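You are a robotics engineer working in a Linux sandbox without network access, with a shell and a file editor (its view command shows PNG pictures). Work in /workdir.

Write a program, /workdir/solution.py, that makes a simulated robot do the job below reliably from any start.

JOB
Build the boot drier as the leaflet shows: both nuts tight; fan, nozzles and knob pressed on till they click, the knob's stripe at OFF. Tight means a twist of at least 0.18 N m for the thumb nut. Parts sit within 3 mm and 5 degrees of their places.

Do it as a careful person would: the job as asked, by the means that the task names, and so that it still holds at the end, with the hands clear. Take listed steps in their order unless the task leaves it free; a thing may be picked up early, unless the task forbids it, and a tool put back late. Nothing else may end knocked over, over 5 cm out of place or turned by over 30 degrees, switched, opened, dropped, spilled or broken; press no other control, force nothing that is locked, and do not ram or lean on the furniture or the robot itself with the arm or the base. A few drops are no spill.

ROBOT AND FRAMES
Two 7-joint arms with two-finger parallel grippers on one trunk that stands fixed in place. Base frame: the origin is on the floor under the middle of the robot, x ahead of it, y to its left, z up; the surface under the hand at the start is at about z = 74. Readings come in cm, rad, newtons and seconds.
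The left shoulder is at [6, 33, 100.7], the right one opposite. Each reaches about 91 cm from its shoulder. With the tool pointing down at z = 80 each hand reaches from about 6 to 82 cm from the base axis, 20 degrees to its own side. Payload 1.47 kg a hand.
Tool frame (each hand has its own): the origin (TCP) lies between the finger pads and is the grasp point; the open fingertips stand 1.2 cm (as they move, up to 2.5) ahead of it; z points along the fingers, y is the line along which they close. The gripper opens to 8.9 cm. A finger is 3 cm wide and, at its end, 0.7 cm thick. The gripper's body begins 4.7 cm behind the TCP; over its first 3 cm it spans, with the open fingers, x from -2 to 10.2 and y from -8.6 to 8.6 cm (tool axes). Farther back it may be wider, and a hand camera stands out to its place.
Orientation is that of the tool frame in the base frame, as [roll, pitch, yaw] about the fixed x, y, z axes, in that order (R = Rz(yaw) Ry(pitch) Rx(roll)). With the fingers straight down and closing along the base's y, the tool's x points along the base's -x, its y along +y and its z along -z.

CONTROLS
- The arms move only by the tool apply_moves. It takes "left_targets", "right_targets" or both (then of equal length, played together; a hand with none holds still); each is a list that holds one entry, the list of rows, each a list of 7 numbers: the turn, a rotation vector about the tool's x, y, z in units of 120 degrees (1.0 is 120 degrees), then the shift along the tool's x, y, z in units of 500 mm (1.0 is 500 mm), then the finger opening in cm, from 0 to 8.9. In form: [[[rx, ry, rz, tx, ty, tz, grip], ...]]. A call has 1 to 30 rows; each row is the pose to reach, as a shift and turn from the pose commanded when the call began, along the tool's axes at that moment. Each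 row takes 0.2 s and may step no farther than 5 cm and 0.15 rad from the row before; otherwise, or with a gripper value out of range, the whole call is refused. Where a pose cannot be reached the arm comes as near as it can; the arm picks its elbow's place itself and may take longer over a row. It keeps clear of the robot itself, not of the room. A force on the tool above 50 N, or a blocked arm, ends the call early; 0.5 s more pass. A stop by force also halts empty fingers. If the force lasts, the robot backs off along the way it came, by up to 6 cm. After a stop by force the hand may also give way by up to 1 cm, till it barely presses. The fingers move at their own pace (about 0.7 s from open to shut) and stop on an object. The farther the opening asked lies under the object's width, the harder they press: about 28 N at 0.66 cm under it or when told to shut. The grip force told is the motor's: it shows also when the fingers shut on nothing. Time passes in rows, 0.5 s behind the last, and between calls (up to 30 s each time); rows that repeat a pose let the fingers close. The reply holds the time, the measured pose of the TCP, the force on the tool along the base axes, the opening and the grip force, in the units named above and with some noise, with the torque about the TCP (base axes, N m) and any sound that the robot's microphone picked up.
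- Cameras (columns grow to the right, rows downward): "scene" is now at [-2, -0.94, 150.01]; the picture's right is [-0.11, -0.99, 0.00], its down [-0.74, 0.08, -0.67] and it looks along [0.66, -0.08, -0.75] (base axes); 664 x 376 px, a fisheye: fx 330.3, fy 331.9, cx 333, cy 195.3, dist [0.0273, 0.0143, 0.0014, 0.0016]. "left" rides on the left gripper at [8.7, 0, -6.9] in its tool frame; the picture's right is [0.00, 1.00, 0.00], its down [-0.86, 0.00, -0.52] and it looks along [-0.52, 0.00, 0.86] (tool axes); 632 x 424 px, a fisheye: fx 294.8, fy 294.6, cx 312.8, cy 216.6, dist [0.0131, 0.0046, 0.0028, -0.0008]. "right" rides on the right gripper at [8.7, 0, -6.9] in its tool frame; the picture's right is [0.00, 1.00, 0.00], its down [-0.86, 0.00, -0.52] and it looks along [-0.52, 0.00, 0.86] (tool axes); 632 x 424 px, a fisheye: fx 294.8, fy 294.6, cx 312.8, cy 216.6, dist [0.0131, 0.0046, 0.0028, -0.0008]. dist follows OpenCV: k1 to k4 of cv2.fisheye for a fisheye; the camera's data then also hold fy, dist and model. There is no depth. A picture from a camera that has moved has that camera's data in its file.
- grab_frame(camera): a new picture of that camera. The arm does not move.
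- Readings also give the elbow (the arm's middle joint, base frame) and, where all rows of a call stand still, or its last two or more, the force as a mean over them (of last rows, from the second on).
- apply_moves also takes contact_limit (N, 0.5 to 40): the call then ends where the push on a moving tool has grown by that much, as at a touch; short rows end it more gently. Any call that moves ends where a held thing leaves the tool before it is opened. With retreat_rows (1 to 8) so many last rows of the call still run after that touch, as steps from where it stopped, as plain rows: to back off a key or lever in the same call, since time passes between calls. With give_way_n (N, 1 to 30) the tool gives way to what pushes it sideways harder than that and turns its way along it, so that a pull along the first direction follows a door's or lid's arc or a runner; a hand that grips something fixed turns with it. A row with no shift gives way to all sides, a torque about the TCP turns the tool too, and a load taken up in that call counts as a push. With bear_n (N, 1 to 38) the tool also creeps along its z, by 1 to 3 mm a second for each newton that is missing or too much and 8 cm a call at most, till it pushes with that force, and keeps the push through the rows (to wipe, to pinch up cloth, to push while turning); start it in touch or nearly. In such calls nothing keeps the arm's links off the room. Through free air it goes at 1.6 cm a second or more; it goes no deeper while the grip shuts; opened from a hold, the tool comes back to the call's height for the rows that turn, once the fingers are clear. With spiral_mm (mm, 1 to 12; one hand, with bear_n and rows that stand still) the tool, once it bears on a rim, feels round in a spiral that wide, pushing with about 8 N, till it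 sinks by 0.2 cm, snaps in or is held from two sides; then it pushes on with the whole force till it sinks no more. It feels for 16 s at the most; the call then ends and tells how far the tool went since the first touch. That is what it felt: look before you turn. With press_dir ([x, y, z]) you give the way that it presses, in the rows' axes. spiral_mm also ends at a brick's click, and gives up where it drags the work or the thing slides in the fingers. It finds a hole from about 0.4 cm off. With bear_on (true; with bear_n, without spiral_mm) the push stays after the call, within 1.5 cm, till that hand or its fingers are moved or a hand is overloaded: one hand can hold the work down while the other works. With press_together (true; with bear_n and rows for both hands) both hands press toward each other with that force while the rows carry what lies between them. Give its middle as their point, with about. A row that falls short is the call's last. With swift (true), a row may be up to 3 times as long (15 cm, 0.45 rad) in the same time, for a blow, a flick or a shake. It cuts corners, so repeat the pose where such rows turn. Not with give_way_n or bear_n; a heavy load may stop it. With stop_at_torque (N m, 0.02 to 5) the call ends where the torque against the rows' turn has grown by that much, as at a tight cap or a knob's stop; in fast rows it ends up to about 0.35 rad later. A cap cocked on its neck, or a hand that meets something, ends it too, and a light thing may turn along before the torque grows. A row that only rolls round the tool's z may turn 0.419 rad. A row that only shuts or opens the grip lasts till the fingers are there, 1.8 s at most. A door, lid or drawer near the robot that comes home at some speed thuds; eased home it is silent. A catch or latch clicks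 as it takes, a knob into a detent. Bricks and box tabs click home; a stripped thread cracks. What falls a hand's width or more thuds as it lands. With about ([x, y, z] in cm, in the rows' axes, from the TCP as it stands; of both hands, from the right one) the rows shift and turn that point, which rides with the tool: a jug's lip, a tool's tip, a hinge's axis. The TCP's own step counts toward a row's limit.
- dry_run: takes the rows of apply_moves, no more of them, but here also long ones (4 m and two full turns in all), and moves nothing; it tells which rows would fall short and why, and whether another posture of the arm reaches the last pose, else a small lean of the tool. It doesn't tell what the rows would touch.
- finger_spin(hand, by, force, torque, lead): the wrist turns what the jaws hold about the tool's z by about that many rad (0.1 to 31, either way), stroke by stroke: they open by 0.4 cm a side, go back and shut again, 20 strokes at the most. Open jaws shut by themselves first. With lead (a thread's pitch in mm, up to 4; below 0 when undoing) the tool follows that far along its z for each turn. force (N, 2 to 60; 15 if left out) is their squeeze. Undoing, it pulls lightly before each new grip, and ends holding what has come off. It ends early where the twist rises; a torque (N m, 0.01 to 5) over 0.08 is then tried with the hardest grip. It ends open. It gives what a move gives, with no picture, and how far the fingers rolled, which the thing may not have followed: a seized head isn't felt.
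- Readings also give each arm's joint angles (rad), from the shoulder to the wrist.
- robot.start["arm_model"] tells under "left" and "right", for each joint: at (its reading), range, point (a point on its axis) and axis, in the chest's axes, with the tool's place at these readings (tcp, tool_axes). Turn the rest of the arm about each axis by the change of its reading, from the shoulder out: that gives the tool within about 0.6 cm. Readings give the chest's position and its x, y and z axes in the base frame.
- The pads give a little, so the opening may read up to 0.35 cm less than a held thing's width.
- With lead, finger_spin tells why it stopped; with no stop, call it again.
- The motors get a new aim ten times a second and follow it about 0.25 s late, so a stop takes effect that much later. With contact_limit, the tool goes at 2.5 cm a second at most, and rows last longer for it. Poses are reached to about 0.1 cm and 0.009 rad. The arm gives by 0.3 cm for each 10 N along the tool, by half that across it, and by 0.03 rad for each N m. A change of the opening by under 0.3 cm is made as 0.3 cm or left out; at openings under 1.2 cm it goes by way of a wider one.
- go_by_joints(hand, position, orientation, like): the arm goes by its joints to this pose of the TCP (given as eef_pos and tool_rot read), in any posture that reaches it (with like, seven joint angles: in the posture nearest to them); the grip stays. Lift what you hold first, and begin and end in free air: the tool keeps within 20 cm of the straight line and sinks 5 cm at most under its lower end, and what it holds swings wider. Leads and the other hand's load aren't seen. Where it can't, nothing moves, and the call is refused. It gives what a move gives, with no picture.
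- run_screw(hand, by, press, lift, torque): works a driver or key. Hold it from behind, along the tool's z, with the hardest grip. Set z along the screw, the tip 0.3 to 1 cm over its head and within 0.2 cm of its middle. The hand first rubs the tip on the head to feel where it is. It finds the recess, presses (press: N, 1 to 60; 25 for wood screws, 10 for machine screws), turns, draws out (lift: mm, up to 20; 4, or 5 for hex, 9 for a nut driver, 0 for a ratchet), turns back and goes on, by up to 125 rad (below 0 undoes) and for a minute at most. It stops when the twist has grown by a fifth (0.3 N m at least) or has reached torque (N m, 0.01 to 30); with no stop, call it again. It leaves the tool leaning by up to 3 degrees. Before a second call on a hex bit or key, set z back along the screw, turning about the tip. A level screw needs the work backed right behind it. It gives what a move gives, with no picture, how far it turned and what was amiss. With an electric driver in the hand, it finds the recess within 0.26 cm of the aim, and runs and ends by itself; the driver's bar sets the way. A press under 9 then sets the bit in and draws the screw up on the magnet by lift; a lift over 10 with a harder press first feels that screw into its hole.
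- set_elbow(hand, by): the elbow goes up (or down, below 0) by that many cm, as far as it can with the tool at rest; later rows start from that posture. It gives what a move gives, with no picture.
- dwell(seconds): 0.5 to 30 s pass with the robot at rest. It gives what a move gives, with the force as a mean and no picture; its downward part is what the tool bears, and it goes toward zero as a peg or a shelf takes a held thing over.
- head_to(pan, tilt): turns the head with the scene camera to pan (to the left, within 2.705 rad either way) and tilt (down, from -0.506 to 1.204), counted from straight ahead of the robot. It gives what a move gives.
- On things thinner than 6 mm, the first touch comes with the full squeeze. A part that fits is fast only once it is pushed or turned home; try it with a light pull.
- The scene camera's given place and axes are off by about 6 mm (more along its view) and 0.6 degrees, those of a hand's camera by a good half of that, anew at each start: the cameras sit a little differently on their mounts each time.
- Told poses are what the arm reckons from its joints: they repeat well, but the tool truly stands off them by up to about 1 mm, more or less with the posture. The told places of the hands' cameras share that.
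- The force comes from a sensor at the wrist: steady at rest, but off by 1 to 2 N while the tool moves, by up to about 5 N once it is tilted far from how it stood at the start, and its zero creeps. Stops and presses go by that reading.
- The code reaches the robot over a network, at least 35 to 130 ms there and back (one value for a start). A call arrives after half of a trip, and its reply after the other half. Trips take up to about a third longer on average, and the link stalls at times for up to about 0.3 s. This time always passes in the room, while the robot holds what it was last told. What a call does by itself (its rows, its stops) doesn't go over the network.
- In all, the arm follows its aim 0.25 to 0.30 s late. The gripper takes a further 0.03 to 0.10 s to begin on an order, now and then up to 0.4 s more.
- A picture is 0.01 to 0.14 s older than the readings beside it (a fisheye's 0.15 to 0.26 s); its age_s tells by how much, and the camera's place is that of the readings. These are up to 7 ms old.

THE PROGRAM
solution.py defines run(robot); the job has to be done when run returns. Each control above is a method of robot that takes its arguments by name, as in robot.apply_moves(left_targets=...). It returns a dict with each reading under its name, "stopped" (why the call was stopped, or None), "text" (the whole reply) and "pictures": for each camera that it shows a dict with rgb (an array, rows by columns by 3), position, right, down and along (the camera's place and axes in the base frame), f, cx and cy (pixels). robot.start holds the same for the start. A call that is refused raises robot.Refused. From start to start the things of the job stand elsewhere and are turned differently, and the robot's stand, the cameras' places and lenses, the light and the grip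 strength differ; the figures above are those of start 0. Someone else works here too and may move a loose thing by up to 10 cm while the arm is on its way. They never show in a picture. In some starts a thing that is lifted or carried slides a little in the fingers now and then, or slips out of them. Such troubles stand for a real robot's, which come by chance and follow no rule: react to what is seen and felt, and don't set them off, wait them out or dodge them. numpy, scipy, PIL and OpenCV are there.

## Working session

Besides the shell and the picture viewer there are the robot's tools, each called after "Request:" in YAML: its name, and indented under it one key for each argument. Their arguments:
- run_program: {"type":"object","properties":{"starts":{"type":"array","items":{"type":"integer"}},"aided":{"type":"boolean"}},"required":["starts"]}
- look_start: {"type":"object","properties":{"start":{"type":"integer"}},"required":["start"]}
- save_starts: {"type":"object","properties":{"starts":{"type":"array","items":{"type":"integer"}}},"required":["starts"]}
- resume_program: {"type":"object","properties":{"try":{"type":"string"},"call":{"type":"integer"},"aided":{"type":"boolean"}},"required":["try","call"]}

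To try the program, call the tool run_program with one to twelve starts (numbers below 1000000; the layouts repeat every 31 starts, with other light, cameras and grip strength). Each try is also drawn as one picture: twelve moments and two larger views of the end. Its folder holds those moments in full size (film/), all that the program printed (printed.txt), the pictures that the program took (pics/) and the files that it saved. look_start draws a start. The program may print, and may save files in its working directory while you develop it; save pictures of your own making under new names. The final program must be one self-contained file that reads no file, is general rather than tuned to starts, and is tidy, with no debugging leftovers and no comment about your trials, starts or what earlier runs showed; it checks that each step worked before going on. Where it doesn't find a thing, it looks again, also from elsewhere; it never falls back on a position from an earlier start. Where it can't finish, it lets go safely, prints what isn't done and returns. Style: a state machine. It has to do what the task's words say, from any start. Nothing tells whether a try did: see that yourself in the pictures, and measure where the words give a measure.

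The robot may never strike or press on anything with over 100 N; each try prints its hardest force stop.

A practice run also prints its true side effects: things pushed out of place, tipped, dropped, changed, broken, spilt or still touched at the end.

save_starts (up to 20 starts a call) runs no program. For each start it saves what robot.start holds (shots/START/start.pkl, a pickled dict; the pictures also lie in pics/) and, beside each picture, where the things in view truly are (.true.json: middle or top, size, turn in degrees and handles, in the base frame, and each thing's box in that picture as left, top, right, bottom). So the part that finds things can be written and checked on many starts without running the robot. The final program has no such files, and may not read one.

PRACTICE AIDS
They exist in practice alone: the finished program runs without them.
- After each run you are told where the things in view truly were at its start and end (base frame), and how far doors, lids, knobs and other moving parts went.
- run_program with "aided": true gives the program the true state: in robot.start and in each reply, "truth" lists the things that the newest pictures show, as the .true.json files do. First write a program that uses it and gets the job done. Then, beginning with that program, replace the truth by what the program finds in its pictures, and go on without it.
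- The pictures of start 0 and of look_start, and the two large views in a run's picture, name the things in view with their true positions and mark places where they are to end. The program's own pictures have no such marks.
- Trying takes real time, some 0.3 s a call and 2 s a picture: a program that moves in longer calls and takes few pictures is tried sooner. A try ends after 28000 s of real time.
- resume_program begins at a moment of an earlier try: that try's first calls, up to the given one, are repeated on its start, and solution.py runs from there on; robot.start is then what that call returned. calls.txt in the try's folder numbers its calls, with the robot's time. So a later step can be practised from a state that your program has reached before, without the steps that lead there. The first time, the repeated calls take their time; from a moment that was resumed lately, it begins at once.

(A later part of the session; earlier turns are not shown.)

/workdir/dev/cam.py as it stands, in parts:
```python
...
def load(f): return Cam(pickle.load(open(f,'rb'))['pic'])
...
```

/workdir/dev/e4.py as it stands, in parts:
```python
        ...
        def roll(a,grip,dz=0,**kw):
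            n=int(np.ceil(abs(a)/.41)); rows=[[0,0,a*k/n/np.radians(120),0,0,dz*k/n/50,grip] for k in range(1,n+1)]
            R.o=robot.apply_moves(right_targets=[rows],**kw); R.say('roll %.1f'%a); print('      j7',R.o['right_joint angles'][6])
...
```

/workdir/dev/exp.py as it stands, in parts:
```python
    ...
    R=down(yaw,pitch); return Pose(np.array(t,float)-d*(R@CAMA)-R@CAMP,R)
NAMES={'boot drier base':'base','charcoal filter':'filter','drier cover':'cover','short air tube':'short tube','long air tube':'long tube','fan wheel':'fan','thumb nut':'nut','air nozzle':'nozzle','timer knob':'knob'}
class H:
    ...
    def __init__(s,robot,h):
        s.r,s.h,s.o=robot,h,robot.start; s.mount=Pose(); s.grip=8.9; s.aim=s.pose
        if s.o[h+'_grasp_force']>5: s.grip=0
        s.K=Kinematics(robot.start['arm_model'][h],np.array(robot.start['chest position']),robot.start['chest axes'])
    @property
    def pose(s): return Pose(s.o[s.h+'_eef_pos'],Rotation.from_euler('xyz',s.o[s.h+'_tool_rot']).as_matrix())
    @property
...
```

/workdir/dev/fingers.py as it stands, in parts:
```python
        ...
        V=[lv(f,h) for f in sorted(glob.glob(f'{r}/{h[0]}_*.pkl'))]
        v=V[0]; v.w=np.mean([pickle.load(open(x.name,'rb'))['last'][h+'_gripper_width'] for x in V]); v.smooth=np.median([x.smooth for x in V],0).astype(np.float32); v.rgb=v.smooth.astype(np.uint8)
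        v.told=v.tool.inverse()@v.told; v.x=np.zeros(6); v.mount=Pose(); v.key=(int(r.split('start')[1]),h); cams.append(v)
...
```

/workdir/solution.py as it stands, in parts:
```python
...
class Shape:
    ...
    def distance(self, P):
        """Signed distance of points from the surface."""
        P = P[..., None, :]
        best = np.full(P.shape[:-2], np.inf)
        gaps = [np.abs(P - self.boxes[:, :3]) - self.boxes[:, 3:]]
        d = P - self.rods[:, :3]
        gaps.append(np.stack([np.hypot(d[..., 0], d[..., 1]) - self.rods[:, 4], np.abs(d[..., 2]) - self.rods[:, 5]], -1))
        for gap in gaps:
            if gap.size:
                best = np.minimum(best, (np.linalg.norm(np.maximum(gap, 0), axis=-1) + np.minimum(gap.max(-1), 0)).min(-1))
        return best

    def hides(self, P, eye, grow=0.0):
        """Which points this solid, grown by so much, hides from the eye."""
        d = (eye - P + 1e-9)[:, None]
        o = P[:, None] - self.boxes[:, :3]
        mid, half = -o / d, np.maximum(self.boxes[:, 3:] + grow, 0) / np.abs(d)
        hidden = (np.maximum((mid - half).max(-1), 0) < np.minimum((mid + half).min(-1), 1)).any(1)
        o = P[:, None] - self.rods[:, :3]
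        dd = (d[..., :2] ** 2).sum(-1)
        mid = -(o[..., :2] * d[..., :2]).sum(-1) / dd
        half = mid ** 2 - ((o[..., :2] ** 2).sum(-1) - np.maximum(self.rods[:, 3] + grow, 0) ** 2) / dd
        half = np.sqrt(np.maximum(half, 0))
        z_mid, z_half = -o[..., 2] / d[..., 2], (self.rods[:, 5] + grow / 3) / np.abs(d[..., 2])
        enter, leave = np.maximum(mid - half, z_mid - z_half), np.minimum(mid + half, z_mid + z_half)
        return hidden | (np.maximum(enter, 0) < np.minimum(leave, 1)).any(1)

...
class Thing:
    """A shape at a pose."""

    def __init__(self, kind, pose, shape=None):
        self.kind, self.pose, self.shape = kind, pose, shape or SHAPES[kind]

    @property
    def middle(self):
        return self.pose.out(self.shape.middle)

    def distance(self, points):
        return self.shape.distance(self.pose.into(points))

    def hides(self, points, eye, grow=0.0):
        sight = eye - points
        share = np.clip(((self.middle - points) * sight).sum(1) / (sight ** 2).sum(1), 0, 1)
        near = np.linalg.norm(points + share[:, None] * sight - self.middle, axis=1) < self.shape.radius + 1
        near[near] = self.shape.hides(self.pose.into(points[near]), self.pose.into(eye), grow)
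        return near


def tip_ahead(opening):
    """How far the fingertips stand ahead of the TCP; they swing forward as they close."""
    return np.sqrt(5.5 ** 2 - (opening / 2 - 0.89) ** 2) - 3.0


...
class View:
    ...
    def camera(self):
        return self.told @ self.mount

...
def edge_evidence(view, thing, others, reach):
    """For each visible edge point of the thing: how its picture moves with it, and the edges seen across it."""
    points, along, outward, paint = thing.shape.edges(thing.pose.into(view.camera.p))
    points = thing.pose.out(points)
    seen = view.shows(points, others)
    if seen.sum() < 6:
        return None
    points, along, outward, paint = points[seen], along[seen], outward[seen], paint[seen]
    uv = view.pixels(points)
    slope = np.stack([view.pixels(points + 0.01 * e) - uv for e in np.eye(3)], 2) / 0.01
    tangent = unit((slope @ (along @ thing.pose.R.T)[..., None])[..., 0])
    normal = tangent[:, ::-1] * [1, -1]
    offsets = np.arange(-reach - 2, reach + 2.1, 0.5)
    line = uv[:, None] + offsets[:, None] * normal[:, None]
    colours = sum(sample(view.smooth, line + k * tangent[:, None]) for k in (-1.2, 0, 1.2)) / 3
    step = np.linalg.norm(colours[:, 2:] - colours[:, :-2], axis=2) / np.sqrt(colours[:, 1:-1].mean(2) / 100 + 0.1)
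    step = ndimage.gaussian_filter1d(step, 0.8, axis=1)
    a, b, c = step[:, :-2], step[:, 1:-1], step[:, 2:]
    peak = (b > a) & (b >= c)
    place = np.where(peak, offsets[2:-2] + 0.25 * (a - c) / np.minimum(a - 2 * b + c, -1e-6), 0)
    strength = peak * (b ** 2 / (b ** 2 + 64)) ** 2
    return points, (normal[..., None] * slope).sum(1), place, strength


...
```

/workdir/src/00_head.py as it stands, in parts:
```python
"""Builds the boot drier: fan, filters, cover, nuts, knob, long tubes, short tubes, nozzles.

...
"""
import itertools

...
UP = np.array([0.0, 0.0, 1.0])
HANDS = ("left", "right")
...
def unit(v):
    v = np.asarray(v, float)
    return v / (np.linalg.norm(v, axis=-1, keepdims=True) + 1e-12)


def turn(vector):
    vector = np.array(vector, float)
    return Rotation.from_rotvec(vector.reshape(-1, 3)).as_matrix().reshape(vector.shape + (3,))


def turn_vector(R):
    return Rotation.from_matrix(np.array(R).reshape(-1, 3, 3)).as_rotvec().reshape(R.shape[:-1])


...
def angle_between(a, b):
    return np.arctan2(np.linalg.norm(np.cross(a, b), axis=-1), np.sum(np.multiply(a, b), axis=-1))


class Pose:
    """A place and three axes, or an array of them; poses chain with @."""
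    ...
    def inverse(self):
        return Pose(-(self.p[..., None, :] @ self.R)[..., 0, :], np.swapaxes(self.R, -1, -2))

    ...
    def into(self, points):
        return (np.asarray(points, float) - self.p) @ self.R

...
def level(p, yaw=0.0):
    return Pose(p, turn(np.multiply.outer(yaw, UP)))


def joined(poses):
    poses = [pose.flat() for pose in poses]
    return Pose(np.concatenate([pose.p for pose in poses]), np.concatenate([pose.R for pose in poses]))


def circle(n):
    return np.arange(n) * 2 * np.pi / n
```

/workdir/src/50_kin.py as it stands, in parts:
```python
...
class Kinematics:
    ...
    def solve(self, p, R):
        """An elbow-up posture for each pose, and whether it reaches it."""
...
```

View /workdir/pics/t.png

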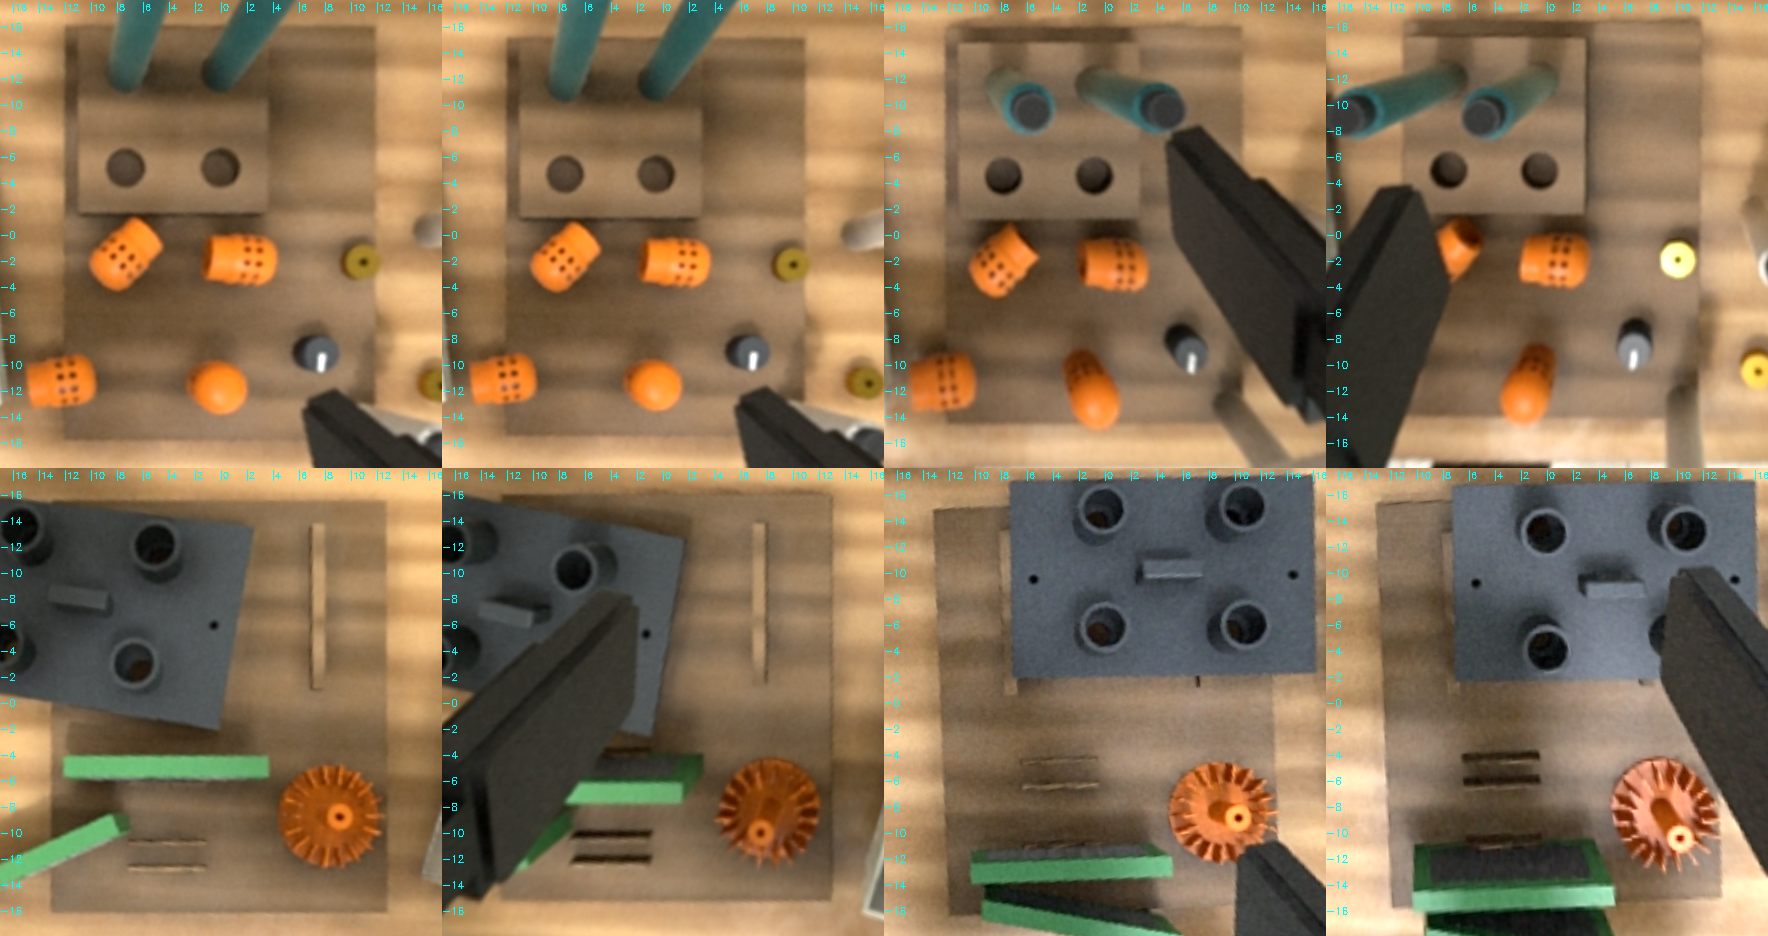

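```bash
cd /workdir; mkdir -p old; cp -r src old/src_v1
cat > src/10_shape.py <<'EOF'
PAINTS = ("wood", "board", "orange", "brass", "teal", "green", "white", "grey", "dark", "none")
WOOD, BOARD, ORANGE, BRASS, TEAL, GREEN, WHITE, GREY, DARK, NONE = range(len(PAINTS))


def spread(length, pitch):
    """Evenly spaced shares of a length, about a pitch apart, as a column."""
    n = max(1, round(length / pitch))
    return (np.arange(n)[:, None] + 0.5) / n


class Shape:
    """A solid of boxes and turned bodies, with points on its skin and the edges that a camera can see on it.

    A box is (paint, x, y, half x, half y, bottom, top), a turned body (paint, x, y, [(radius, z), ...]),
    and a ring (x, y, radius, z, facing) is the rim of a hole in a face that looks up (1) or down (-1).
    """

    def __init__(self, boxes=(), turned=(), rings=(), pitch=0.3):
        self.boxes = np.array([(x, y, (a + b) / 2, hx, hy, (b - a) / 2)
                               for _, x, y, hx, hy, a, b in boxes]).reshape(-1, 6)
        self.cones = np.array([(x, y, r, a, s, b, paint) for paint, x, y, line in turned
                               for (r, a), (s, b) in zip(line, line[1:]) if b > a]).reshape(-1, 7)
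        x, y, r, a, s, b = self.cones.T[:6]
        self.rods = np.stack([x, y, (a + b) / 2, np.minimum(r, s), np.maximum(r, s), (b - a) / 2], 1)
        self.pitch, self.runs, self.patches = pitch, [], []
        for (paint, *_), box in zip(boxes, self.boxes):
            self.add_box(paint, box[:3], box[3:])
        for paint, x, y, line in turned:
            self.add_turned(paint, x, y, np.array([(0, line[0][1]), *line, (0, line[-1][1])], float))
        for x, y, r, z, facing in rings:
            self.add_circle(NONE, x, y, r, z, (0, facing), (0, facing))
        self.points, self.along, self.face_a, self.face_b, self.paint = map(np.concatenate, zip(*self.runs))
        self.sharp = ((self.face_a * self.face_b).sum(1) < 0.6) | (self.paint == NONE)
        self.middle = (self.points.min(0) + self.points.max(0)) / 2
        self.radius = np.linalg.norm(self.points - self.middle, axis=1).max()
        skin = np.concatenate([points for points, _ in self.patches] + [self.points[::2]])
        paints = np.concatenate([np.full(len(points), paint) for points, paint in self.patches] + [self.paint[::2]])
        outside = (self.distance(skin) > -0.005) | (np.arange(len(skin)) >= len(skin) - len(self.points[::2]))
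        self.skin, self.skin_paint = skin[outside], paints[outside]

    def add_run(self, paint, *columns):
        n = len(columns[0])
        self.runs.append([np.broadcast_to(c, (n, 3)) for c in columns] + [np.full(n, paint)])

    def add_box(self, paint, middle, half):
        for k, side in itertools.product(range(3), (-1, 1)):
            along, a, b = np.roll(np.eye(3), -k, axis=0) * [[1], [side], [1]]
            for c in (b, -b):
                shares = 2 * spread(2 * half[k], self.pitch) - 1
                self.add_run(paint, middle + (a + c + shares * along) * half, along, a, c)
            s, t = (2 * spread(2 * half @ e, 4 * self.pitch) - 1 for e in (along, b))
            self.patches.append(((middle + (a + s[:, None] * along + t * b) * half).reshape(-1, 3), paint))

    def add_turned(self, paint, x, y, line):
        normals = unit(np.diff(line, axis=0))[:, ::-1] * [1, -1]
        for (r, z), below, above in zip(line[1:-1], normals, normals[1:]):
            self.add_circle(paint, x, y, r, z, below, above)
        for a, b in zip(line, line[1:]):
            for r, z in a + (b - a) * spread(np.linalg.norm(b - a), 4 * self.pitch):
                t = circle(max(3, round(1.6 * r / self.pitch)))
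                self.patches.append(((x, y, z) + r * np.stack([np.cos(t), np.sin(t), 0 * t], 1), paint))

    def add_circle(self, paint, x, y, r, z, below, above):
        t = circle(max(16, round(2 * np.pi * r / self.pitch)))
        out = np.stack([np.cos(t), np.sin(t), 0 * t], 1)
        self.add_run(paint, (x, y, z) + r * out, np.cross(UP, out),
                     below[0] * out + below[1] * UP, above[0] * out + above[1] * UP)

    def distance(self, points):
        """Signed distance of points from the surface."""
        x, y, z = np.moveaxis(points, -1, 0)
        best = np.full(x.shape, np.inf)
        for cx, cy, cz, hx, hy, hz in self.boxes:
            a, b, c = np.abs(x - cx) - hx, np.abs(y - cy) - hy, np.abs(z - cz) - hz
            beyond = np.sqrt(np.maximum(a, 0) ** 2 + np.maximum(b, 0) ** 2 + np.maximum(c, 0) ** 2)
            best = np.minimum(best, beyond + np.minimum(np.maximum(np.maximum(a, b), c), 0))
        for cx, cy, cz, _, r, hz in self.rods:
            a, c = np.sqrt((x - cx) ** 2 + (y - cy) ** 2) - r, np.abs(z - cz) - hz
            beyond = np.sqrt(np.maximum(a, 0) ** 2 + np.maximum(c, 0) ** 2)
            best = np.minimum(best, beyond + np.minimum(np.maximum(a, c), 0))
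        return best

    def hides(self, points, eye, grow=0.0):
        """Which points this solid, grown by so much, hides from the eye."""
        d = (eye - points + 1e-9)[:, None]
        o = points[:, None] - self.boxes[:, :3]
        mid, half = -o / d, np.maximum(self.boxes[:, 3:] + grow, 0) / np.abs(d)
        hidden = (np.maximum((mid - half).max(-1), 0) < np.minimum((mid + half).min(-1), 1)).any(1)
        o = points[:, None] - self.rods[:, :3]
        dd = (d[..., :2] ** 2).sum(-1)
        mid = -(o[..., :2] * d[..., :2]).sum(-1) / dd
        half = mid ** 2 - ((o[..., :2] ** 2).sum(-1) - np.maximum(self.rods[:, 3] + grow, 0) ** 2) / dd
        half = np.sqrt(np.maximum(half, 0))
        z_mid, z_half = -o[..., 2] / d[..., 2], (self.rods[:, 5] + grow / 3) / np.abs(d[..., 2])
        enter, leave = np.maximum(mid - half, z_mid - z_half), np.minimum(mid + half, z_mid + z_half)
        return hidden | (np.maximum(enter, 0) < np.minimum(leave, 1)).any(1)

    def edges(self, eye):
        """Points on the visible edges, their directions, the way out of the outline (none on creases), their paints."""
        sight = unit(eye - self.points)
        a, b = (self.face_a * sight).sum(1), (self.face_b * sight).sum(1)
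        outline = (a > 0) != (b > 0)
        keep = outline | ((a > 0.08) & (b > 0.08) & self.sharp)
        outward = (self.face_a + self.face_b) * outline[:, None]
        found = [(self.points[keep], self.along[keep], outward[keep], self.paint[keep])]
        for x, y, r, low, s, high, paint in self.cones:
            e = eye - (x, y, low)
            cosine = (r + (s - r) / (high - low) * e[2]) / (np.hypot(e[0], e[1]) + 1e-9)
            shares = spread(np.hypot(high - low, s - r), self.pitch)
            for side in (-1, 1) if abs(cosine) < 0.97 else ():
                t = np.arctan2(e[1], e[0]) + side * np.arccos(cosine)
                out, each = np.array([np.cos(t), np.sin(t), 0]), np.ones_like(shares)
                run, normal = (s - r) * out + (high - low) * UP, (high - low) * out - (s - r) * UP
                found.append(((x, y, low) + r * out + shares * run, each * unit(run), each * unit(normal),
                              np.full(len(shares), int(paint))))
        points, along, outward, paint = map(np.concatenate, zip(*found))
        seen = ~self.hides(points, eye, -0.06)
        return points[seen], along[seen], outward[seen], paint[seen]


class Thing:
    """A shape at a pose."""

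    def __init__(self, kind, pose, shape=None):
        self.kind, self.pose, self.shape = kind, pose, shape or SHAPES[kind]

    @property
    def middle(self):
        return self.pose.out(self.shape.middle)

    @property
    def skin(self):
        return self.pose.out(self.shape.skin)

    def at(self, pose):
        return Thing(self.kind, pose, self.shape)

    def distance(self, points):
        return self.shape.distance(self.pose.into(points))

    def hides(self, points, eye, grow=0.0):
        sight = eye - points
        share = np.clip(((self.middle - points) * sight).sum(1) / (sight ** 2).sum(1), 0, 1)
        near = np.linalg.norm(points + share[:, None] * sight - self.middle, axis=1) < self.shape.radius + 1
        if near.any():
            near[near] = self.shape.hides(self.pose.into(points[near]), self.pose.into(eye), grow)
        return near


# ---------------------------------------------------------------- the gripper

WIDE = 8.9


def tip_ahead(opening):
    """How far the fingertips stand ahead of the TCP; they swing forward as they close."""
    return np.sqrt(5.5 ** 2 - (opening / 2 - 0.89) ** 2) - 3.0


@functools.lru_cache(maxsize=None)
def gripper_shape(opening):
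    """Fingers, links and body, without the camera and the wrist."""
    tip, side = tip_ahead(opening), opening / 2
    boxes = [(NONE, 0, 0, 2.5, 5.1, -9, -4.7), (NONE, 0, 0, 3.7, 5.0, -15.5, -9), (NONE, -4.6, 0, 1.3, 1.8, -11.9, -8)]
    for s in (-1, 1):
        boxes += [(NONE, 0, s * (side + 0.38), 1.5, 0.38, tip - 1.3, tip),
                  (NONE, 0, s * (side + 0.55), 1.5, 0.55, tip - 4.2, tip - 1.3),
                  (NONE, 0, s * (side + 0.8), 1.45, 0.8, tip - 7.5, tip - 4.2),
                  (NONE, 0, s * (side + 1.9), 0.75, 0.8, tip - 7.5, tip - 4.3),
                  (NONE, 0, s * (side + 3.4), 0.75, 0.9, tip - 8.6, tip - 5.7)]
    return Shape(boxes, pitch=0.4)


class FingerOutline:
    """The outline that the wide open fingers show to their own camera."""

    LINES = [((-1.4, 0, -0.155), (1.3, 0, -0.132)), ((-1.5, 0.054, -0.2), (-1.5, 0.047, -3.3)),
             ((1.3, 0.27, 0.106), (1.3, 0.62, 0.106)), ((1.3, 0.913, -0.15), (1.3, 0.915, -1.4)),
             ((1.3, 1.012, -1.9), (1.3, 1.021, -3.6))]

    def __init__(self, opening, eye):
        self.middle, points, along = eye, [], []
        for (a, b), side in itertools.product(np.array(self.LINES), ([1, 1, 1], [1, -1, 1])):
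            shares = spread(np.linalg.norm(b - a), 0.1)
            points.append((a + (b - a) * shares + (0, opening / 2, tip_ahead(opening))) * side)
            along.append(np.ones_like(shares) * unit(b - a) * side)
        self.points, self.along = np.concatenate(points), np.concatenate(along)

    def edges(self, eye):
        return self.points, self.along, 0 * self.along, np.full(len(self.points), NONE)


EOF
cat > src/15_parts.py <<'EOF'
# ---------------------------------------------------------------- the parts
# The base's x runs along its length and its y away from the timer panel; a part's z points up as it is built in.

TABLE = 74.0
LEVELS = TABLE + np.array([0.0, 0.9, 1.7])
RIM, DECK = 5.6, 6.05
STUDS = [(-9.8, 0.0), (9.8, 0.0)]
SLOTS = [-6.2, 6.2]
TIMER = (7.0, -10.2)
BACK_SOCKETS = [(-5.0, 4.2), (5.0, 4.2)]
FRONT_SOCKETS = [(-5.0, -4.2), (5.0, -4.2)]
LENGTH = {"long tube": 15.2, "short tube": 10.2}
SPIGOT = 1.2


def tube_shape(paint, length):
    return Shape(turned=[(paint, 0, 0, [(1.27, 0), (1.39, 0.3), (1.39, length - SPIGOT)]),
                         (DARK, 0, 0, [(1.0, length - SPIGOT), (1.0, length)])], pitch=0.25)


def cover_solids(z):
    sockets = BACK_SOCKETS + FRONT_SOCKETS
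    return ([(DARK, 0, 0, 11.5, 7.5, z, z + 0.45), (DARK, 0, 0, 2.1, 0.65, z + 0.45, z + 2.55)],
            [(DARK, *at, [(1.78, z + 0.45), (1.78, z + 2.9)]) for at in sockets],
            [(*at, 1.41, z + 2.9, 1) for at in sockets] + [(*at, 0.33, z + 0.45, 1) for at in STUDS])


def base_shape(covered):
    boxes = [(TEAL, 0, -10, 11.5, 2.5, 0, 3.85)]
    turned = [(GREY, *TIMER, [(0.26, 3.85), (0.26, 4.9)])] + [(GREY, *at, [(0.28, RIM), (0.28, 7.6)]) for at in STUDS]
    if covered:
        lid = cover_solids(RIM)
        return Shape(boxes + [(WHITE, 0, 0, 11.5, 7.5, 0, RIM)] + lid[0], turned + lid[1], lid[2], pitch=0.35)
    boxes += [(WHITE, 0, 0, 11.5, 7.5, 0, 0.9)]
    boxes += [box for s in (-1, 1) for box in ((WHITE, 0, s * 7.3, 11.5, 0.2, 0, RIM), (WHITE, s * 11.3, 0, 0.2, 7.5, 0, RIM))]
    boxes += [(WHITE, x + d, y, 0.17, 0.5, 0.9, 4.5) for x in SLOTS for d in (-0.92, 0.92) for y in (-6.7, 6.7)]
    turned += [(GREY, 0, 0, [(2.0, 0.9), (2.0, 1.78)]), (GREY, 0, 0, [(0.26, 1.78), (0.26, 2.55)])]
    return Shape(boxes, turned + [(WHITE, *at, [(0.8, 0.9), (0.8, RIM)]) for at in STUDS], pitch=0.4)


SHAPES = {
    "base": base_shape(False),
    "covered base": base_shape(True),
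    "cover": Shape(*cover_solids(0), pitch=0.35),
    "fan": Shape(turned=[(ORANGE, 0, 0, [(3.8, 0), (3.8, 0.22), (3.6, 1.8)]), (ORANGE, 0, 0, [(0.89, 1.8), (0.89, 3.4)])],
                 rings=[(0, 0, 0.28, 3.4, 1)], pitch=0.2),
    "filter": Shape([(GREEN, 0, 0, 0.7, 7.05, 0, 4.45), (DARK, 0, 0, 0.71, 5.85, 0.73, 3.73)], pitch=0.25),
    "nut": Shape(turned=[(BRASS, 0, 0, [(0.7, 0), (0.7, 0.5)]), (BRASS, 0, 0, [(1.27, 0.5), (1.27, 1.5)])],
                 rings=[(0, 0, 0.29, 1.5, 1), (0, 0, 0.29, 0, -1)], pitch=0.15),
    "knob": Shape([(WHITE, -0.61, 0, 0.67, 0.17, 1.9, 2.01)], [(DARK, 0, 0, [(1.38, 0), (1.28, 2.0)])], pitch=0.15),
    "long tube": tube_shape(TEAL, LENGTH["long tube"]),
    "short tube": tube_shape(WHITE, LENGTH["short tube"]),
    "nozzle": Shape(turned=[(ORANGE, 0, 0, [(1.6, 0), (1.6, 1.2), (1.8, 1.8), (1.8, 3.83), (1.4, 4.52), (0.7, 4.8)])],
                    rings=[(0, 0, 1.07, 0, -1)], pitch=0.2),
    "tube board": Shape([(BOARD, 0, 0, 16, 12, 0, 0.9), (BOARD, 8.3, 4, 6.8, 7, 0.9, 2.7)],
                        rings=[(x, y, 1.45, 2.7, 1) for x in (4.5, 11.5) for y in (0.5, 7.5)], pitch=0.5),
    "cover board": Shape([(BOARD, 0, 0, 16, 13, 0, 0.9)] + [(BOARD, 7.5, y, 6.5, 0.45, 0.9, 1.7) for y in (-7.3, 7.3)]
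                         + [(BOARD, x + d, 4, 0.15, 3, 0.9, 1.9) for x in (-5, -11.5) for d in (-0.9, 0.9)], pitch=0.5),
}


EOF
cat > src/20_view.py <<'EOF'
# ---------------------------------------------------------------- pictures

# log(R/G) and log(B/G) of each paint, from glare to shade, in a light that gives the table's wood WOOD_TINT.
WOOD_TINT = np.array([0.306, -0.422])
TINTS = {WOOD: [(0.31, -0.44), (0.33, -0.52)], BOARD: [(0.22, -0.27), (0.26, -0.33)],
         ORANGE: [(0.54, -0.45), (0.58, -0.8), (0.66, -1.2), (0.78, -1.7), (0.9, -2.4)],
         BRASS: [(0.08, -0.6), (0.22, -0.88), (0.28, -1.25), (0.3, -1.8)], TEAL: [(-0.33, -0.05), (-0.7, -0.02)],
         GREEN: [(-0.3, -0.32), (-0.6, -0.55)], GREY: [(0.0, 0.0), (0.06, -0.13)]}


def paint_tables():
    """The paint of each tint, and how well a pixel of one paint speaks for a surface of another."""
    grid = np.stack(np.meshgrid(*[np.arange(-128, 128) / 50] * 2, indexing="ij"), -1)
    gaps = [np.min([np.linalg.norm((grid - tint) * [2, 1], axis=-1) for tint in tints], 0) for tints in TINTS.values()]
    like = np.eye(len(PAINTS), dtype=np.float32)
    like[:, [WOOD, BOARD]] = -1
    like[BOARD, [WOOD, BOARD]] = -0.7, 1
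    like[WHITE:NONE, WHITE:NONE] = [[1, 0.7, 0], [0.7, 1, 0.7], [-0.3, 0.7, 1]]
    like[NONE] = 0
    return np.array(list(TINTS), np.uint8)[np.argmin(gaps, 0)], like


PAINT_OF_TINT, LIKE = paint_tables()


class View:
    """One picture of a hand camera. mount is the camera's pose on the tool, wood the table's colour in it."""

    def __init__(self, picture, tool, opening, mount, wood):
        self.tool, self.camera = tool, tool @ mount
        self.focal = np.array([picture["f"], picture["fy"]])
        self.centre = np.array([picture["cx"], picture["cy"]])
        self.lens = np.r_[picture["dist"][::-1], 1.0]
        self.rgb = picture["rgb"]
        self.size = np.array(self.rgb.shape[1::-1])
        self.blinds = [Thing("gripper", tool, gripper_shape(round(opening * 5) / 5))]
        shade = np.log((cv2.GaussianBlur(self.rgb.astype(np.float32), (0, 0), 0.8) + 2) / np.float32(wood))
        tint = np.clip((shade[..., ::2] - shade[..., 1:2] + WOOD_TINT) * 50 + 128.5, 0, 255).astype(np.uint8)
        self.paints = PAINT_OF_TINT[tint[..., 0], tint[..., 1]]
        grey, light = self.paints == GREY, shade[..., 1]
        self.paints[grey & (light > 0.15)] = WHITE
        self.paints[(grey & (light < -0.3)) | (shade.max(2) < -1.7)] = DARK

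    @functools.cached_property
    def smooth(self):
        return cv2.GaussianBlur(self.rgb.astype(np.float32), (0, 0), 0.6)

    def pixels(self, points):
        q = self.camera.into(points)
        r = np.sqrt(q[..., 0] ** 2 + q[..., 1] ** 2) + 1e-9
        t = np.minimum(np.arctan2(r, q[..., 2]), 1.6)
        return self.centre + q[..., :2] * self.focal * (t * np.polyval(self.lens, t * t) / r)[..., None]

    def cells(self, points):
        """The flat index of the pixel of each point; points outside of the picture get a border pixel."""
        uv = np.clip(self.pixels(points) + 0.5, 0, self.size - 1).astype(np.int32)
        return uv[..., 1] * self.size[0] + uv[..., 0]

    def rays(self, pixels):
        q = (np.asarray(pixels, float) - self.centre) / self.focal
        t = bent = np.linalg.norm(q, axis=-1, keepdims=True) + 1e-9
        for _ in range(5):
            t = bent / np.polyval(self.lens, t * t)
        return np.concatenate([np.sin(t) * q / bent, np.cos(t)], -1) @ self.camera.R.T

    def shows(self, points, others=(), grow=0.15):
        """Which points lie in the picture, hidden neither by the gripper nor by the other things."""
        uv = self.pixels(points)
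        seen = ((uv > 6) & (uv < self.size - 7)).all(1)
        seen &= np.linalg.norm((uv - self.centre) / self.focal, axis=1) < 1.03
        for thing in [*self.blinds, *others]:
            seen[seen] = ~thing.hides(points[seen], self.camera.p, grow)
        return seen


def sample(image, uv, how=cv2.INTER_LINEAR):
    """The image at an (n, m) table of pixel places."""
    uv = uv.astype(np.float32)
    return cv2.remap(image, uv[..., 0], uv[..., 1], how, borderMode=cv2.BORDER_REPLICATE)


EOF
cat > src/30_fit.py <<'EOF'
def edge_evidence(view, thing, others, reach):
    """For each visible edge point of the thing: how its picture moves with it, and the edges seen across it."""
    points, along, outward, paint = thing.shape.edges(thing.pose.into(view.camera.p))
    points = thing.pose.out(points)
    seen = view.shows(points, others)
    if seen.sum() < 6:
        return None
    points, paint = points[seen], paint[seen]
    uv = view.pixels(points)
    slope = np.moveaxis(view.pixels(points + 0.01 * np.eye(3)[:, None]) - uv, 0, 2) / 0.01
    tangent, out = ((slope @ (way[seen] @ thing.pose.R.T)[..., None])[..., 0] for way in (along, outward))
    tangent = unit(tangent)
    normal = tangent[:, ::-1] * [1, -1]
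    outline = (normal * out).sum(1, keepdims=True)
    normal = np.where(outline < 0, -normal, normal)
    offsets = np.arange(-reach - 2, reach + 2.1, 0.5)
    line = uv[:, None] + offsets[:, None] * normal[:, None]
    colours = sum(sample(view.smooth, line + k * tangent[:, None]) for k in (-1.2, 0, 1.2)) / 3
    step = np.linalg.norm(colours[:, 2:] - colours[:, :-2], axis=2) / np.sqrt(colours[:, 1:-1].mean(2) / 100 + 0.1)
    step = ndimage.gaussian_filter1d(step, 0.8, axis=1)
    a, b, c = step[:, :-2], step[:, 1:-1], step[:, 2:]
    peak = (b > a) & (b >= c)
    place = np.where(peak, offsets[2:-2] + 0.25 * (a - c) / np.minimum(a - 2 * b + c, -1e-6), 0)
    own = np.float32(LIKE[paint[:, None], sample(view.paints, line, cv2.INTER_NEAREST)] > 0)
    own = np.pad(ndimage.uniform_filter1d(own, 3, axis=1), ((0, 0), (2, 2)), "edge")
    hint = np.where(outline != 0, (0.15 + 0.85 * own[:, :-8]) * (1 - 0.6 * own[:, 8:]), 1)
    return points, (normal[..., None] * slope).sum(1), place, peak * hint * (b ** 2 / (b ** 2 + 64)) ** 2


def fit(views, thing, slack, others=(), widths=(3, 1.5, 1, 0.7), axes=np.eye(3)):
    """Moves the thing till its edges lie on those in the views; returns the share of its edges that was found.

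    slack is how far it may shift along and turn about the axes, widths how many pixels off an edge is
    still taken, round by round. Each of several views may be a little off as well.
    """
    first, pivot = thing.pose, thing.middle
    wobble = [0.05] * 3 + [0.0015] * 3 if len(views) > 1 else [1e-5] * 6
    prior = np.diag(1 / np.r_[slack, wobble * len(views)] ** 2)
    total, support = np.zeros(len(prior)), 0.0
    for width in widths:
        table = []
        for k, view in enumerate(views):
            evidence = edge_evidence(view, thing, others, int(3 * width + 2))
            if evidence is not None:
                points, push, place, strength = evidence
                J = np.zeros((len(points), len(prior)))
                J[:, :6] = np.hstack([push @ axes, np.cross(points - thing.middle, push) @ axes])
                J[:, 6 + 6 * k:12 + 6 * k] = np.hstack([push, np.cross(points - view.camera.p, push)])
                table.append((J, place + (J[:, :6] @ total[:6])[:, None], strength))
        if not table:
            return 0.0
        J, place, strength = map(np.concatenate, zip(*table))
        for _ in range(6):
            match = strength * np.exp(-0.5 * ((place - (J @ total)[:, None]) / width) ** 2)
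            found = match.sum(1)
            weight = 0.3 * found / (found + 0.15) / max(1.0, width)
            wanted = (match * place).sum(1) / (found + 1e-9)
            total = np.linalg.solve(J.T @ (J * weight[:, None]) + prior, J.T @ (weight * wanted))
        support = float(np.mean(found / (found + 0.15)))
        R = turn(axes @ total[3:6]) @ first.R
        thing.pose = Pose(pivot + axes @ total[:3] - R @ thing.shape.middle, R)
    return support


def calibrate(shots):
    """A hand camera's true pose on the tool, from its open fingers' outline, and the table's colour in its pictures."""
    told = joined([tool.inverse() @ Pose(p["position"], turn(turn_vector(np.transpose([p["right"], p["down"], p["along"]]))))
                   for p, tool, _ in shots])
    mount = Pose(told.p.mean(0), Rotation.from_matrix(told.R.copy()).mean().as_matrix())
    pixels = np.array([picture["rgb"] for picture, _, _ in shots])
    spots = pixels[:, ::4, ::4].reshape(-1, 3) + 2.0
    tint = np.log(spots[:, ::2] / spots[:, 1:2])
    centre = WOOD_TINT
    for reach in (0.2, 0.12, 0.08, 0.08):
        wooden = (np.abs(tint - centre).max(1) < reach) & (spots[:, 1] > 40)
        centre = np.median(tint[wooden], 0)
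    wood = np.median(spots[wooden, 1]) * np.exp([centre[0], 0, centre[1]])
    view = View({**shots[0][0], "rgb": np.median(pixels, 0)}, Pose(), WIDE, mount, wood)
    view.blinds = []
    fingers = Thing("fingers", Pose(), FingerOutline(np.mean([opening for _, _, opening in shots]), mount.p))
    view.smooth /= 6
    support = fit([view], fingers, [0.22, 0.22, 0.42, 0.004, 0.004, 0.004], (), (14, 10, 7, 5, 3, 2, 1, 0.7), mount.R)
    return (fingers.pose.inverse() @ mount if support > 0.4 else mount), wood


EOF
cat > dev/lib.py <<'EOF'
import pickle,glob,sys,os,time
for f in sorted(glob.glob('/workdir/src/*.py')): exec(compile(open(f).read(),f,'exec'))
np.set_printoptions(precision=2,suppress=True,linewidth=170)
SURVEYS={int(r.split('start')[1]):r for r in sorted(glob.glob('/workdir/runs/008_*')+glob.glob('/workdir/runs/011_*')+glob.glob('/workdir/runs/012_*'))}
NAMES={'boot drier base':'base','charcoal filter':'filter','drier cover':'cover','short air tube':'short tube','long air tube':'long tube','fan wheel':'fan','thumb nut':'nut','air nozzle':'nozzle','timer knob':'knob'}
def shot(f,h):
    d=pickle.load(open(f,'rb')); l=d['last']
    return d['pic'],Pose(l[h+'_eef_pos'],Rotation.from_euler('xyz',l[h+'_tool_rot']).as_matrix()),l[h+'_gripper_width']
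def survey(n):
    V=[];cal={}
    for h in HANDS:
        S=[shot(f,h) for f in sorted(glob.glob(f'{SURVEYS[n]}/{h[0]}_*.pkl'))]; cal[h]=calibrate(S); V+=[View(*s,*cal[h]) for s in S]
    return V,cal
def truths(n): return [(NAMES[t['name']],np.array(t['centre']),t['yaw'],t['tilt']) for t in pickle.load(open(f'/workdir/shots/{n%31}/all.pkl','rb')) if t['name'] in NAMES]
PAL=np.array([(80,130,170),(50,70,110),(0,128,255),(0,255,255),(200,180,0),(0,255,0),(255,255,255),(150,150,150),(50,50,50),(120,0,120)],np.uint8)
def overlay(v,things,zoom=2,box=None,gam=.75,at=None):
    im=(255*(v.rgb[...,::-1]/255.)**gam).astype(np.uint8); im=cv2.resize(im,None,fx=zoom,fy=zoom,interpolation=cv2.INTER_CUBIC)
    for th in things:
        W=th.pose.out(th.shape.edges(th.pose.into(v.camera.p))[0]); W=W[v.shows(W,[o for o in things if o is not th and 'board' not in o.kind])]
        for p in (v.pixels(W)+.5)*zoom-.5: cv2.circle(im,(int(p[0]*16),int(p[1]*16)),12,(255,0,255),-1,cv2.LINE_AA,4)
    if box:
        c=(v.pixels(things[0].middle if at is None else np.array(at,float))+.5)*zoom; im=cv2.getRectSubPix(im,box,(float(c[0]),float(c[1])))
    return im
EOF
sed -i 's/^import itertools/import functools\nimport itertools/' src/00_head.py; printf '\n\n' >> src/00_head.py
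cat > dev/t1.py <<'EOF'
exec(open('dev/lib.py').read())
MX=pickle.load(open('dev/mounts.pkl','rb')); E={}; D=[]
for n in SURVEYS:
    V,cal=survey(n)
    for h in HANDS:
        p,tool,_=shot(sorted(glob.glob(f'{SURVEYS[n]}/{h[0]}_*.pkl'))[0],h); x=MX[n,h]
        old=tool.inverse()@Pose(p['position'],np.transpose([p['right'],p['down'],p['along']]))@Pose(x[:3],turn(x[3:])); d=old.inverse()@cal[h][0]; D.append(np.r_[d.p,np.degrees(turn_vector(d.R))])
    T=[Thing(k,level(c,np.radians(y))@Pose(-SHAPES[k].middle)) for k,c,y,t in truths(n) if t==0]
    for t in T:
        c=t.middle; W=sorted([v for v in V if v.shows(c[None])[0]],key=lambda v:np.linalg.norm(v.camera.p-c))[:6]; u=t.at(t.pose)
        s=fit(W,u,[.3,.3,.3,.05,.05,.05],[o for o in T if o is not t]); E.setdefault(t.kind,[]).append(np.r_[u.middle-c,np.degrees(angle_between(u.pose.z,UP)),s])
print(np.mean(D,0),np.std(D,0),np.abs(D).max(0))
for k,e in E.items(): e=np.array(e); print('%-11s'%k,len(e),e.mean(0),e.std(0),np.abs(e).max(0),e[:,4].min().round(2))
cv2.imwrite('pics/t.png',np.vstack([np.hstack([PAL[V[i].paints] for i in r]) for r in((0,3,5),(6,8,11))]))
EOF
time python3 dev/t1.py
```

```text
[ 0.    0.01 -0.01  0.04 -0.02  0.  ] [0.02 0.01 0.   0.06 0.08 0.04] [0.03 0.04 0.02 0.18 0.18 0.12]
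nozzle      29 [ 0.11  0.07 -0.07  0.67  0.72] [0.09 0.1  0.07 0.3  0.03] [0.26 0.25 0.22 1.49 0.77] 0.66
base        27 [ 0.06  0.05 -0.09  0.32  0.65] [0.1  0.07 0.07 0.18 0.02] [0.32 0.2  0.26 0.68 0.7 ] 0.61
filter      45 [0.05 0.05 0.07 0.94 0.61] [0.13 0.1  0.11 1.81 0.05] [ 0.38  0.19  0.39 10.35  0.67] 0.48
cover       25 [ 0.07  0.07 -0.    0.43  0.61] [0.12 0.1  0.06 0.36 0.04] [0.42 0.21 0.13 1.48 0.67] 0.55
fan         26 [ 0.05  0.06 -0.03  0.74  0.55] [0.11 0.11 0.12 0.34 0.02] [0.36 0.3  0.32 1.75 0.58] 0.48
long tube   54 [ 0.1   0.05 -0.1   0.47  0.5 ] [0.1  0.08 0.09 0.35 0.05] [0.31 0.24 0.3  1.59 0.6 ] 0.39
short tube  48 [ 0.07  0.07 -0.07  0.34  0.58] [0.09 0.08 0.1  0.21 0.05] [0.29 0.22 0.38 0.9  0.68] 0.45
knob        26 [ 0.11  0.06 -0.08  0.96  0.72] [0.1  0.09 0.11 0.54 0.03] [0.28 0.21 0.41 2.27 0.78] 0.65
nut         50 [ 0.11  0.07 -0.04  1.27  0.73] [0.1  0.11 0.1  0.55 0.03] [0.29 0.29 0.33 2.59 0.8 ] 0.63
real	1m2.697s
user	1m45.765s
sys	0m0.754s
```

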